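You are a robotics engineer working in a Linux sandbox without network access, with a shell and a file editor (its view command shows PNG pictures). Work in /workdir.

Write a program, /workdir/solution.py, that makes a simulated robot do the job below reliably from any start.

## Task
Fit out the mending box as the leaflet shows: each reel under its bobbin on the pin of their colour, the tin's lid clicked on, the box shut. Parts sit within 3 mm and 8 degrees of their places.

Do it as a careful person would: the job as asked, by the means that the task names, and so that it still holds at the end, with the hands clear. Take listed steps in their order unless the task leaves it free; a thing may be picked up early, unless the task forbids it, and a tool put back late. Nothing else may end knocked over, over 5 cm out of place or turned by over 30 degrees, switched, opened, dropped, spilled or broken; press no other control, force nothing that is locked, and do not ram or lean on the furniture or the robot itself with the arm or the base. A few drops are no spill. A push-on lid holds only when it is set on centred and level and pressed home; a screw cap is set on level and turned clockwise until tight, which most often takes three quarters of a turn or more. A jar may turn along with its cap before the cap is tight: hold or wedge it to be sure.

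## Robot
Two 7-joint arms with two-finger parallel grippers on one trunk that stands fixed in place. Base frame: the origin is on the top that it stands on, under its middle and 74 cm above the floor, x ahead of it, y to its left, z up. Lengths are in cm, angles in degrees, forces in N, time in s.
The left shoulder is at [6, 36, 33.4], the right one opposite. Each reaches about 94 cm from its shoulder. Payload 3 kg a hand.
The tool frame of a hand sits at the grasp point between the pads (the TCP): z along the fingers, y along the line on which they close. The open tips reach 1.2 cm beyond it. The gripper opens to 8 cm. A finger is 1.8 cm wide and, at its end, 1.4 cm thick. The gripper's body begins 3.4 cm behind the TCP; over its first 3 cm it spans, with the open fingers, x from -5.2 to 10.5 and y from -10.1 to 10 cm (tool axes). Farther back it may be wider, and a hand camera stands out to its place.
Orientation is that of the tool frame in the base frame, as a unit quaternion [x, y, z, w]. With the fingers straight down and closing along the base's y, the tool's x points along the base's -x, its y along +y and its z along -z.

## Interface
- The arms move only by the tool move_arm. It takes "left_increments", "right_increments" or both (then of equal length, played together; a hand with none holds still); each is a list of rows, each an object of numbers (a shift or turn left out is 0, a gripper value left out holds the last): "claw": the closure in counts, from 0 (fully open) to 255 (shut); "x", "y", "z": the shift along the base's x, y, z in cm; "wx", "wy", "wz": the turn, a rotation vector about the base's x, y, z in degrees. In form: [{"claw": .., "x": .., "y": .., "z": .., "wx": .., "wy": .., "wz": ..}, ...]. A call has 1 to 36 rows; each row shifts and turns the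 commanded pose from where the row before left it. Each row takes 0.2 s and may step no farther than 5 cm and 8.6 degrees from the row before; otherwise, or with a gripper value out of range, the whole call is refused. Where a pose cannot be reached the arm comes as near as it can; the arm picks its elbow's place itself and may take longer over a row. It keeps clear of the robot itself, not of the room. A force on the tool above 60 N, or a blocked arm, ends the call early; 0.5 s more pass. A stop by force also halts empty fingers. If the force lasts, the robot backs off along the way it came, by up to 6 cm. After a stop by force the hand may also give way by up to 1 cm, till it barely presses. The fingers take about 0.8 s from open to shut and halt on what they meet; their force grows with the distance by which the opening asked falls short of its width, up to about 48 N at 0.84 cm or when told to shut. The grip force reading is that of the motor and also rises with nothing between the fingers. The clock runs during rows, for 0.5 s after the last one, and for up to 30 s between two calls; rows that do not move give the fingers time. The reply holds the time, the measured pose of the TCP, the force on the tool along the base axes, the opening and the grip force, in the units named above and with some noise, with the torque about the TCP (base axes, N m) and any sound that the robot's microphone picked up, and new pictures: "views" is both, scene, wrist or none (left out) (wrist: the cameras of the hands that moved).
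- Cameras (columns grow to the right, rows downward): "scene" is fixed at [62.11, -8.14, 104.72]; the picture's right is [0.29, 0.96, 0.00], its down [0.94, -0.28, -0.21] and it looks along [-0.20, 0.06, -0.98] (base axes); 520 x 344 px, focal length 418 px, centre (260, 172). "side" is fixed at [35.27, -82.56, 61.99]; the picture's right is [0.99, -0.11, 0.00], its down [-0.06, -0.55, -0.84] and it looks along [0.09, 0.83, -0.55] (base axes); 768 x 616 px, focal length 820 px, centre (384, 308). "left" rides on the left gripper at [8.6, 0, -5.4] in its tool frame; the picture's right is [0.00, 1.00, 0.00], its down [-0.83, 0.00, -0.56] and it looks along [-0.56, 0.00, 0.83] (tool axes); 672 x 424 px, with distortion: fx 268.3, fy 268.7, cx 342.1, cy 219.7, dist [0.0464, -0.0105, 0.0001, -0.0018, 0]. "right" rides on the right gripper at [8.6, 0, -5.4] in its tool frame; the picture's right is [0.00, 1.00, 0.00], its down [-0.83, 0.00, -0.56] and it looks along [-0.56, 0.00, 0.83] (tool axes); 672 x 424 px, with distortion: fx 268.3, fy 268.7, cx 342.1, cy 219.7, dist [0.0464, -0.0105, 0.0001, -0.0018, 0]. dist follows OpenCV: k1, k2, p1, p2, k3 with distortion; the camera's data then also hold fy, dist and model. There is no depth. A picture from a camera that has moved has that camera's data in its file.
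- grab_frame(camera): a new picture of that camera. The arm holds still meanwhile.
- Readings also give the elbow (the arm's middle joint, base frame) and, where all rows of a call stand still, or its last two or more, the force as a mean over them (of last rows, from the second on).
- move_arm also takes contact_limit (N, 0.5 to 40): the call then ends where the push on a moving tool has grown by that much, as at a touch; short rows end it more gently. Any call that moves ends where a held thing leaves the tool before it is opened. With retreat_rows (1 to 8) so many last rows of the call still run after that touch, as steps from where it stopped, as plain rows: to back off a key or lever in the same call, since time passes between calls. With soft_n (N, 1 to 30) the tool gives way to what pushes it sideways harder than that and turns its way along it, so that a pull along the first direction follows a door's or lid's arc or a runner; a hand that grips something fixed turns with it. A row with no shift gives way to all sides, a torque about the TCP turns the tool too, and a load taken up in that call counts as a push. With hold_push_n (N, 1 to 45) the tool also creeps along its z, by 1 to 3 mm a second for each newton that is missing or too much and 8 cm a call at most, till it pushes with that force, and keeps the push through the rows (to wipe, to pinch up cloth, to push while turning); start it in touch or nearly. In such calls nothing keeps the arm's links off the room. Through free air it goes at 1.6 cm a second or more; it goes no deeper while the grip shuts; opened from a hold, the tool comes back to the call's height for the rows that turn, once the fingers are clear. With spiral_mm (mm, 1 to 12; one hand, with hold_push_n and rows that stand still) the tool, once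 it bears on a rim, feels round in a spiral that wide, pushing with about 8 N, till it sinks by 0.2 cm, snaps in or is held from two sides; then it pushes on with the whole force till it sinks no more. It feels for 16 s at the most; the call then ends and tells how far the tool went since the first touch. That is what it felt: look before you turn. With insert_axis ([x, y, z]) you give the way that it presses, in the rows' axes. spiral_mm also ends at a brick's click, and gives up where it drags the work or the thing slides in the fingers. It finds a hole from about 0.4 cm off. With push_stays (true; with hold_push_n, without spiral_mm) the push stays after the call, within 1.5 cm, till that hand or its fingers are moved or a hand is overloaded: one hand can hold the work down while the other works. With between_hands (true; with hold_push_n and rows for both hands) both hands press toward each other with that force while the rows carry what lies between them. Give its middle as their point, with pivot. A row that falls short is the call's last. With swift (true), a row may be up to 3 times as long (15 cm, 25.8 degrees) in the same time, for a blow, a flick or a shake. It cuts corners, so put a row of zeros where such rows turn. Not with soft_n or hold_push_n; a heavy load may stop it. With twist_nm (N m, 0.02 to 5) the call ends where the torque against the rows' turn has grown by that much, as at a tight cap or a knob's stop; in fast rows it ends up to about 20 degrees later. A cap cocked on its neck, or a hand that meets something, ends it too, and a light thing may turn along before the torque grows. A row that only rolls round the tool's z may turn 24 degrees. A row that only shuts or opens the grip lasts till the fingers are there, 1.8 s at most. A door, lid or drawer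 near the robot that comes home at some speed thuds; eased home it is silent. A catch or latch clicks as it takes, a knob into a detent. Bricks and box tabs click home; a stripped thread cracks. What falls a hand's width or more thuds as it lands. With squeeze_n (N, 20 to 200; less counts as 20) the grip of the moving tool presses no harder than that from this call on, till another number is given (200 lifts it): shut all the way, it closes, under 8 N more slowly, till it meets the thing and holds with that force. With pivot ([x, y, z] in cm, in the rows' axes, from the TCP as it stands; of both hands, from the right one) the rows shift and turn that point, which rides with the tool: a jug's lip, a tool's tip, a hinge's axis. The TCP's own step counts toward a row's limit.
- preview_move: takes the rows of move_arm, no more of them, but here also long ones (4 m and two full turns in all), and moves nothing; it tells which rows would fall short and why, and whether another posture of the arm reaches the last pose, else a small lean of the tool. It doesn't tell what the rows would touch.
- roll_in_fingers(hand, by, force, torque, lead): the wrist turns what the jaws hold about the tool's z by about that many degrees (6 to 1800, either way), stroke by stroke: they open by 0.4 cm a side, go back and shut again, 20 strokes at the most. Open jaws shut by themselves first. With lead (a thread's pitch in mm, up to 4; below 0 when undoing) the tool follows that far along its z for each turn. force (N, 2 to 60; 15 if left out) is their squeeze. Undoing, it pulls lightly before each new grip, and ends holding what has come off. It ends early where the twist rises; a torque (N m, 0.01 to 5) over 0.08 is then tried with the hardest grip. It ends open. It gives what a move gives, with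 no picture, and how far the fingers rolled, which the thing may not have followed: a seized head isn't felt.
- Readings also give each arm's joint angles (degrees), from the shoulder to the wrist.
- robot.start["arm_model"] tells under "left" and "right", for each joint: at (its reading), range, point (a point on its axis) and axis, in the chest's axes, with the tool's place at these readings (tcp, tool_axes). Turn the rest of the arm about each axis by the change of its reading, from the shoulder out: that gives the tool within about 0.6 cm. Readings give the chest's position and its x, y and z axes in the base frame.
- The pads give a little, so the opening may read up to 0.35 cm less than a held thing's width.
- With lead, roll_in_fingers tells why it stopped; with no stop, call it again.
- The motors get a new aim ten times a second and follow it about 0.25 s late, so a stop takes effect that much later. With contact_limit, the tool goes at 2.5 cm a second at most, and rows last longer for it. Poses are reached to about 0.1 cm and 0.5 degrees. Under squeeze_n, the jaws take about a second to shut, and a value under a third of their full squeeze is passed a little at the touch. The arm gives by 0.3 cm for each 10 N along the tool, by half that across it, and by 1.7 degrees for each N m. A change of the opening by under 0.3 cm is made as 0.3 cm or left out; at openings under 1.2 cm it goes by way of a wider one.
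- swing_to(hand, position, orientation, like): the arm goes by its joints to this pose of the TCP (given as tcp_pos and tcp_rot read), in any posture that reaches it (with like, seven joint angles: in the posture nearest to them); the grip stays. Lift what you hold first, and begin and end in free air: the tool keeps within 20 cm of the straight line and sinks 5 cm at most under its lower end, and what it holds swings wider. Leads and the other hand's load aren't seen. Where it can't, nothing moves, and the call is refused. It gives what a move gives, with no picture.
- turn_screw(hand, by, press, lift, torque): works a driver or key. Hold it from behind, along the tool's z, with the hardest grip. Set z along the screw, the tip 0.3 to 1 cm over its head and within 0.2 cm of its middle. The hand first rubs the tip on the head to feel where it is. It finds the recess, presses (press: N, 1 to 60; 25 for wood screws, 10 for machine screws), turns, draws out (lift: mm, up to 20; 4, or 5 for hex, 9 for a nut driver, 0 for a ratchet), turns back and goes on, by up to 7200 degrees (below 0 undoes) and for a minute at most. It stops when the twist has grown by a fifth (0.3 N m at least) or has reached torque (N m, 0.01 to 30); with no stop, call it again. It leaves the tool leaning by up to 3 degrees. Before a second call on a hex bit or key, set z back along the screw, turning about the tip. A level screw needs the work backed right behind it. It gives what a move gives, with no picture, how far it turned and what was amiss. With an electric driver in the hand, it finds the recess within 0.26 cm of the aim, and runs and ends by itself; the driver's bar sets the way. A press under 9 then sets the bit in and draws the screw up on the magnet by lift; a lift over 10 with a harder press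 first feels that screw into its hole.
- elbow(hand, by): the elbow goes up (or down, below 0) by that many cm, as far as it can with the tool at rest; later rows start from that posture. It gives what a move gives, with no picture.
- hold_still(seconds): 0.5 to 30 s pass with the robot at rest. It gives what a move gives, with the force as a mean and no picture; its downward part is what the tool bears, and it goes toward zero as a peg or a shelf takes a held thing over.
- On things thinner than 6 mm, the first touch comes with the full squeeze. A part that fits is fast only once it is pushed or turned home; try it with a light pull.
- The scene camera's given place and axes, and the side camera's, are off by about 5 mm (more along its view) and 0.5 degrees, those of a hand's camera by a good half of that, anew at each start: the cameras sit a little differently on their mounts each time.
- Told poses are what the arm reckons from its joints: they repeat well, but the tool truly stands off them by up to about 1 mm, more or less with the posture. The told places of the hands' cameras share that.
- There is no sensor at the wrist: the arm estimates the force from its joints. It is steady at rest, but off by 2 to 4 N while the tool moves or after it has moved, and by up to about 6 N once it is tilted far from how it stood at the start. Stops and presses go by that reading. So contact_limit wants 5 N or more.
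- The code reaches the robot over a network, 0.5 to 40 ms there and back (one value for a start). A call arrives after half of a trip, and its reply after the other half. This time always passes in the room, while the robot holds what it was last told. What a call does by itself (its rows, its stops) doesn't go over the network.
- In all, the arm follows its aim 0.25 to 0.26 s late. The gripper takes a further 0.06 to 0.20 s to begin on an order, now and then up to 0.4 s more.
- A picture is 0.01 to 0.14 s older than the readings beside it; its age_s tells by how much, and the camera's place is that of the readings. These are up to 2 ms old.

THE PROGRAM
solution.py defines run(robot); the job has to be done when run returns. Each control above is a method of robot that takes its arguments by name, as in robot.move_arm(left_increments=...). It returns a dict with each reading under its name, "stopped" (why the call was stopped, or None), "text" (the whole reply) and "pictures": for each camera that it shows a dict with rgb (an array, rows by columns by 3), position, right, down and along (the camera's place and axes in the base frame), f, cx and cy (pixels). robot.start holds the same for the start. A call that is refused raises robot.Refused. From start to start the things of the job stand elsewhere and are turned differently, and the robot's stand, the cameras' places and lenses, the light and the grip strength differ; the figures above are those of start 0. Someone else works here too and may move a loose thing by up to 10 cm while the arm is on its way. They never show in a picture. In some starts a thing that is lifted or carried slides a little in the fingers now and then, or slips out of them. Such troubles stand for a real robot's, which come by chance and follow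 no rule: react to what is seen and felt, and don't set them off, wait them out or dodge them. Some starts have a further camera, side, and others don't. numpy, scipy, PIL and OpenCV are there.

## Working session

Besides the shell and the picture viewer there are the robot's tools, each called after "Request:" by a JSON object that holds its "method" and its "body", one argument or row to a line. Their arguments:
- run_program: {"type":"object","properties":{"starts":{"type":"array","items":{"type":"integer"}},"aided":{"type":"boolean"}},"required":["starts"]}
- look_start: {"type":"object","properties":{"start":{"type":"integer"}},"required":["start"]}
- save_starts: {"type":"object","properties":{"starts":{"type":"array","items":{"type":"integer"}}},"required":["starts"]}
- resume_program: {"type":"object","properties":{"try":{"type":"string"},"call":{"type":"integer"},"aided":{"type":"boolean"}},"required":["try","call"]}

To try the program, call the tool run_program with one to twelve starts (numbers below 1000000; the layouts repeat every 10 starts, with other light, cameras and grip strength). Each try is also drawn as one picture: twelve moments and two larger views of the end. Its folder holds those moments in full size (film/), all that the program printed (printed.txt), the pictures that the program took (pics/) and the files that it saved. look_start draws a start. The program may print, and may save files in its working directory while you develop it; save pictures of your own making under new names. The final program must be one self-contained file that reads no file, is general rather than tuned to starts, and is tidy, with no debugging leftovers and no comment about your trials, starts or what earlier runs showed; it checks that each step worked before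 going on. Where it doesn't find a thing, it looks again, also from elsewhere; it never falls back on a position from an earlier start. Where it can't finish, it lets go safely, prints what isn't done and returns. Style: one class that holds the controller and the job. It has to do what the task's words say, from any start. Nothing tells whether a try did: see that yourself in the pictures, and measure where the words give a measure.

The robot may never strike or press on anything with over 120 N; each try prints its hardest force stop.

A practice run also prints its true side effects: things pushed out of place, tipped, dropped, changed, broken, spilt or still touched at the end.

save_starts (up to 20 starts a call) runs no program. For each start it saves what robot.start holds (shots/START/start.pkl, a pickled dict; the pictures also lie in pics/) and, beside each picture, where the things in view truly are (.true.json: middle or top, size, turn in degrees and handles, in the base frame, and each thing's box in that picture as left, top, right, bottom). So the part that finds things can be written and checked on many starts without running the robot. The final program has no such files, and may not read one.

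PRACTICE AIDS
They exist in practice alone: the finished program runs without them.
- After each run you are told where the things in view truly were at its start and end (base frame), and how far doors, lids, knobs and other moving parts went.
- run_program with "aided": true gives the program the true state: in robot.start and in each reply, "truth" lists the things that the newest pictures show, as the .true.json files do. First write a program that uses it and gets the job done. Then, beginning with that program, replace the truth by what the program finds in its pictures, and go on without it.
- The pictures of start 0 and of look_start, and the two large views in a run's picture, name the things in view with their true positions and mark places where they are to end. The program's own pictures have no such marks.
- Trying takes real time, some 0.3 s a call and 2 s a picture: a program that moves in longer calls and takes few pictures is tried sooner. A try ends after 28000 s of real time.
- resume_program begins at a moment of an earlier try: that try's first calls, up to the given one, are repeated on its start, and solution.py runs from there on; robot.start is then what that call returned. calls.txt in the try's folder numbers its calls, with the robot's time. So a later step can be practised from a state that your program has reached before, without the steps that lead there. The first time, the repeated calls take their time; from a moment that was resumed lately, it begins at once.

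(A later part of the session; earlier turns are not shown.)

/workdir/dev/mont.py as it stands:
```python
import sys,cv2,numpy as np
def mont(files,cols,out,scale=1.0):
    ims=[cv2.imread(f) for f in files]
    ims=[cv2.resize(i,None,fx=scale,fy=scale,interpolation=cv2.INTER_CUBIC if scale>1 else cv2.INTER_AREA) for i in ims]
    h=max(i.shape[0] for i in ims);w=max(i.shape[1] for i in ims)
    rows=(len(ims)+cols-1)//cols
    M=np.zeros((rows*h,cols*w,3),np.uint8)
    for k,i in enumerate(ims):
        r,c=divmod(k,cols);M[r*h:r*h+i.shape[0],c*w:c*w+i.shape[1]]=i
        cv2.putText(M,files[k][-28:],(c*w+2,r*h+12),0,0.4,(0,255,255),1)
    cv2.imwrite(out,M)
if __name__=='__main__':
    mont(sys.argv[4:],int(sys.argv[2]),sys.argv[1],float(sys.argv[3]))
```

View /workdir/dev/a.png

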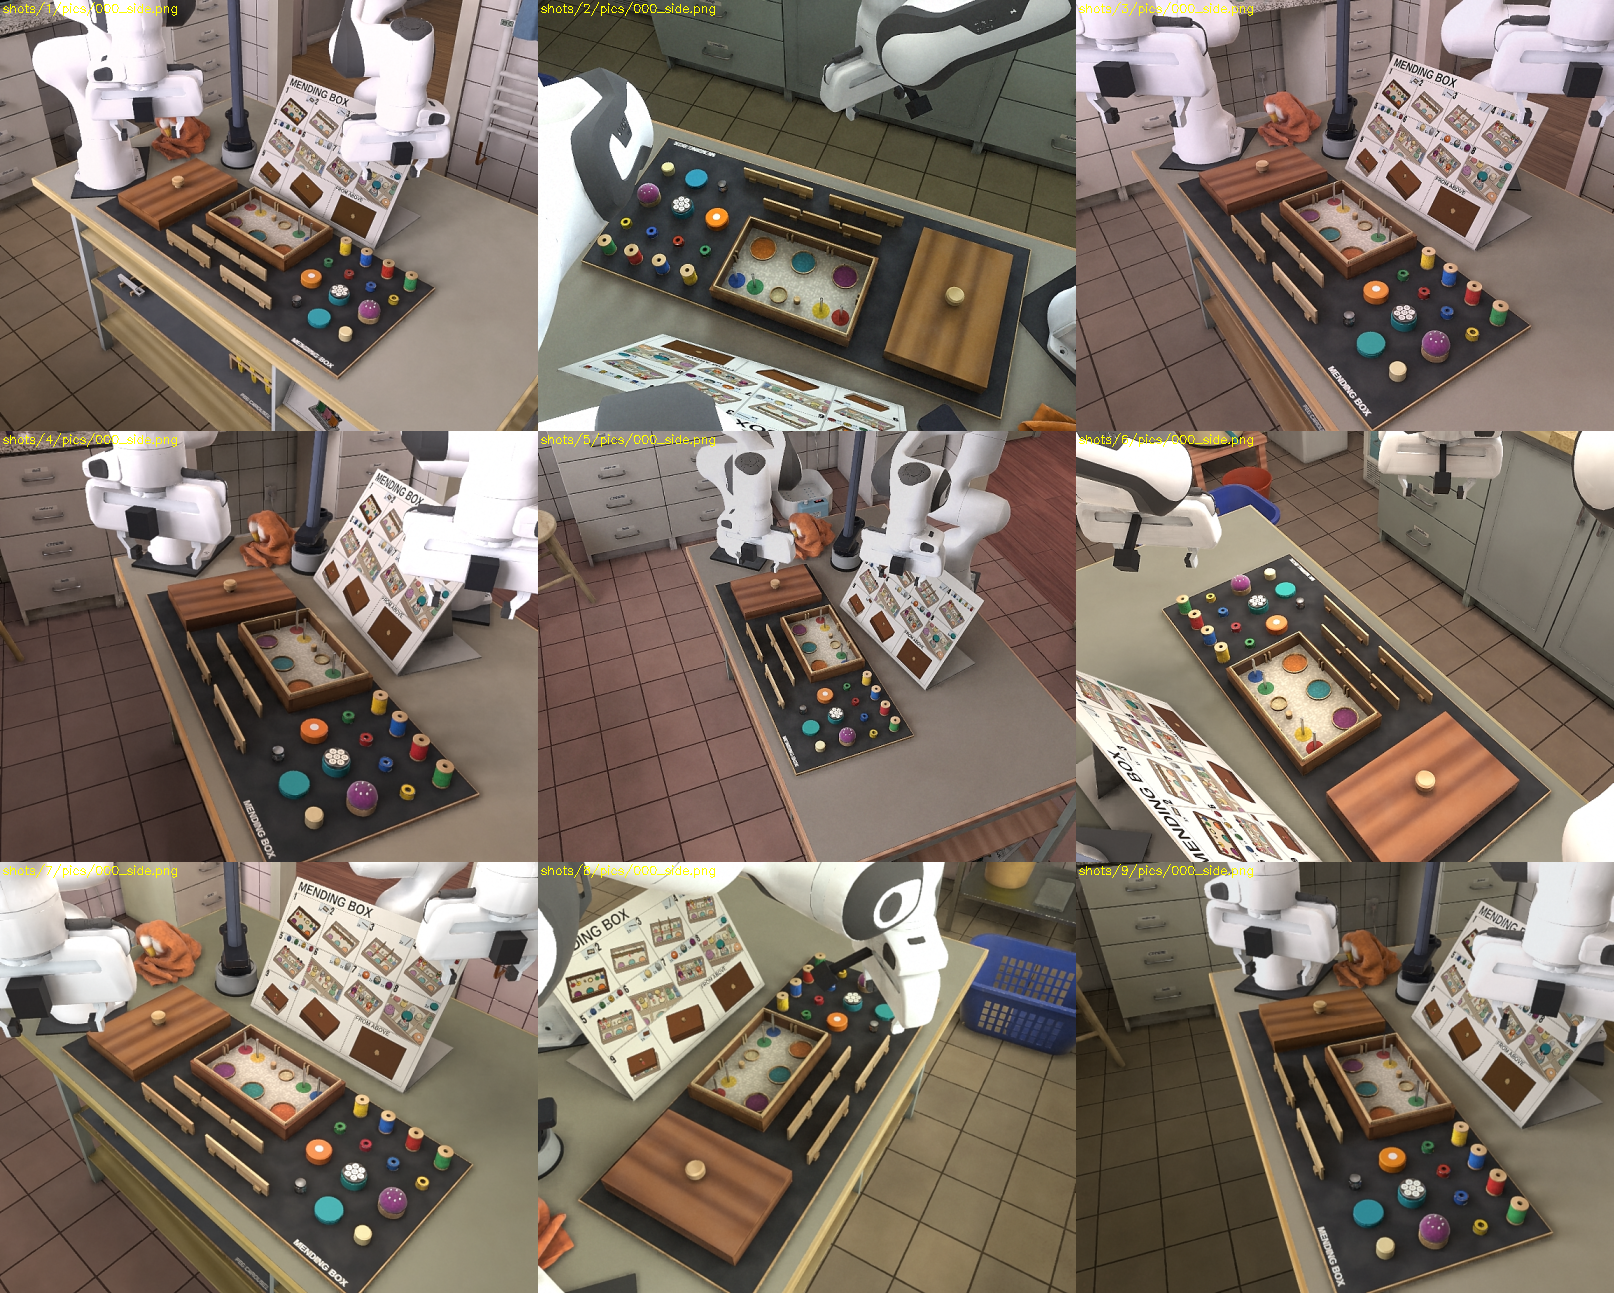

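```bash
cd /workdir; cat > dev/geo.py <<'E'
import json,numpy as np,cv2,pickle
def load(p):
    c=json.load(open(p+'.json'));c['rgb']=cv2.imread(p+'.png')[...,::-1].copy();return c
def ray(c,u,v):
    x=(u-c['cx'])/c['f'];y=(v-c['cy'])/c.get('fy',c['f'])
    if 'dist' in c:
        K=np.array([[c['f'],0,c['cx']],[0,c['fy'],c['cy']],[0,0,1]])
        x,y=cv2.undistortPoints(np.array([[[u,v]]],float),K,np.array(c['dist'],float))[0,0]
    d=x*np.array(c['right'])+y*np.array(c['down'])+np.array(c['along']);return np.array(c['position']),d/np.linalg.norm(d)
def onz(c,u,v,z):
    o,d=ray(c,u,v);return o+d*(z-o[2])/d[2]
def tri(obs):
    A=np.zeros((3,3));b=np.zeros(3)
    for c,u,v in obs:
        o,d=ray(c,u,v);P=np.eye(3)-np.outer(d,d);A+=P;b+=P@o
    return np.linalg.solve(A,b)
E
python3 - <<'E'
import sys;sys.path.insert(0,'dev')
from geo import *
c=load('shots/0/pics/000_side')
a=np.radians(39);R=np.array([[np.cos(a),np.sin(a)],[-np.sin(a),np.cos(a)]])
m=lambda p:np.round(R@(p[:2]-[43.1,-8.1]),1)
br=onz(c,343,246,0.3);bl=onz(c,110,368,0.3);print(br,bl,m(br),m(bl))
for z in (20,22,24,26,28): p=onz(c,267,58,z);print(z,p,m(p))
for n,uv,z in [('knob',(137,434),6),('pole',(22,375),2),('boxFL',(272,420),.9),('boxFR',(425,324),.9),('lidFL',(140,590),.9)]:
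    p=onz(c,*uv,z);print(n,p,m(p))
for s,uv in [(1,(705-520,45)),(3,(300,372-344)),(7,(637-520,740-688)),(11,(1152-1040,1112-1032))]:
    c=load(f'shots/{s}/pics/000_scene');print(s,onz(c,*uv,2))
E
python3 dev/mont.py dev/a.png 2 1 shots/{11,15}/pics/000_side.png
```

```text
[41.4080657 28.8976271  0.3      ] [10.66562777  1.16356664  0.3       ] [22.  29.8] [-19.4  27.6]
20 [31.01664978 62.16482394 20.        ] [34.8 62.2]
22 [31.2192385  55.27152439 22.        ] [30.6 56.7]
24 [31.42182722 48.37822485 24.        ] [26.5 51.2]
26 [31.62441594 41.4849253  26.        ] [22.3 45.8]
28 [31.82700467 34.59162576 28.        ] [18.1 40.3]
knob [ 17.45613624 -18.05908495   6.        ] [-26.2   8.4]
pole [ 1.19871453 -1.37251857  2.        ] [-28.3  31.6]
boxFL [ 30.59153314 -11.5049871    0.9       ] [-11.9   5.2]
boxFR [50.60880147  5.4576007   0.9       ] [14.4  5.8]
lidFL [ 18.9440922 -33.1833967   0.9      ] [-34.6  -4.3]
1 [ 2.24833435 -0.26992214  2.        ]
3 [ 0.16528352 -0.15614297  2.        ]
7 [0.28089523 0.08405945 2.        ]
11 [ 0.49059309 -0.00541395  2.        ]
```

View /workdir/dev/a.png

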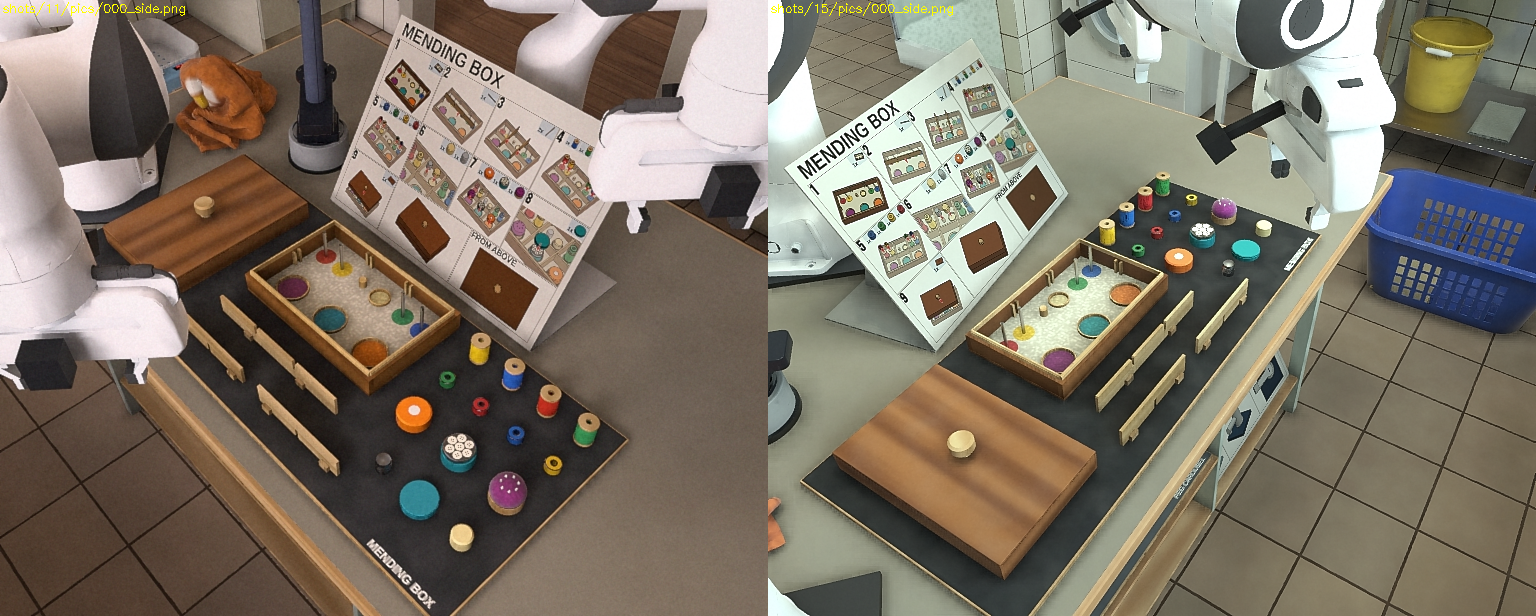

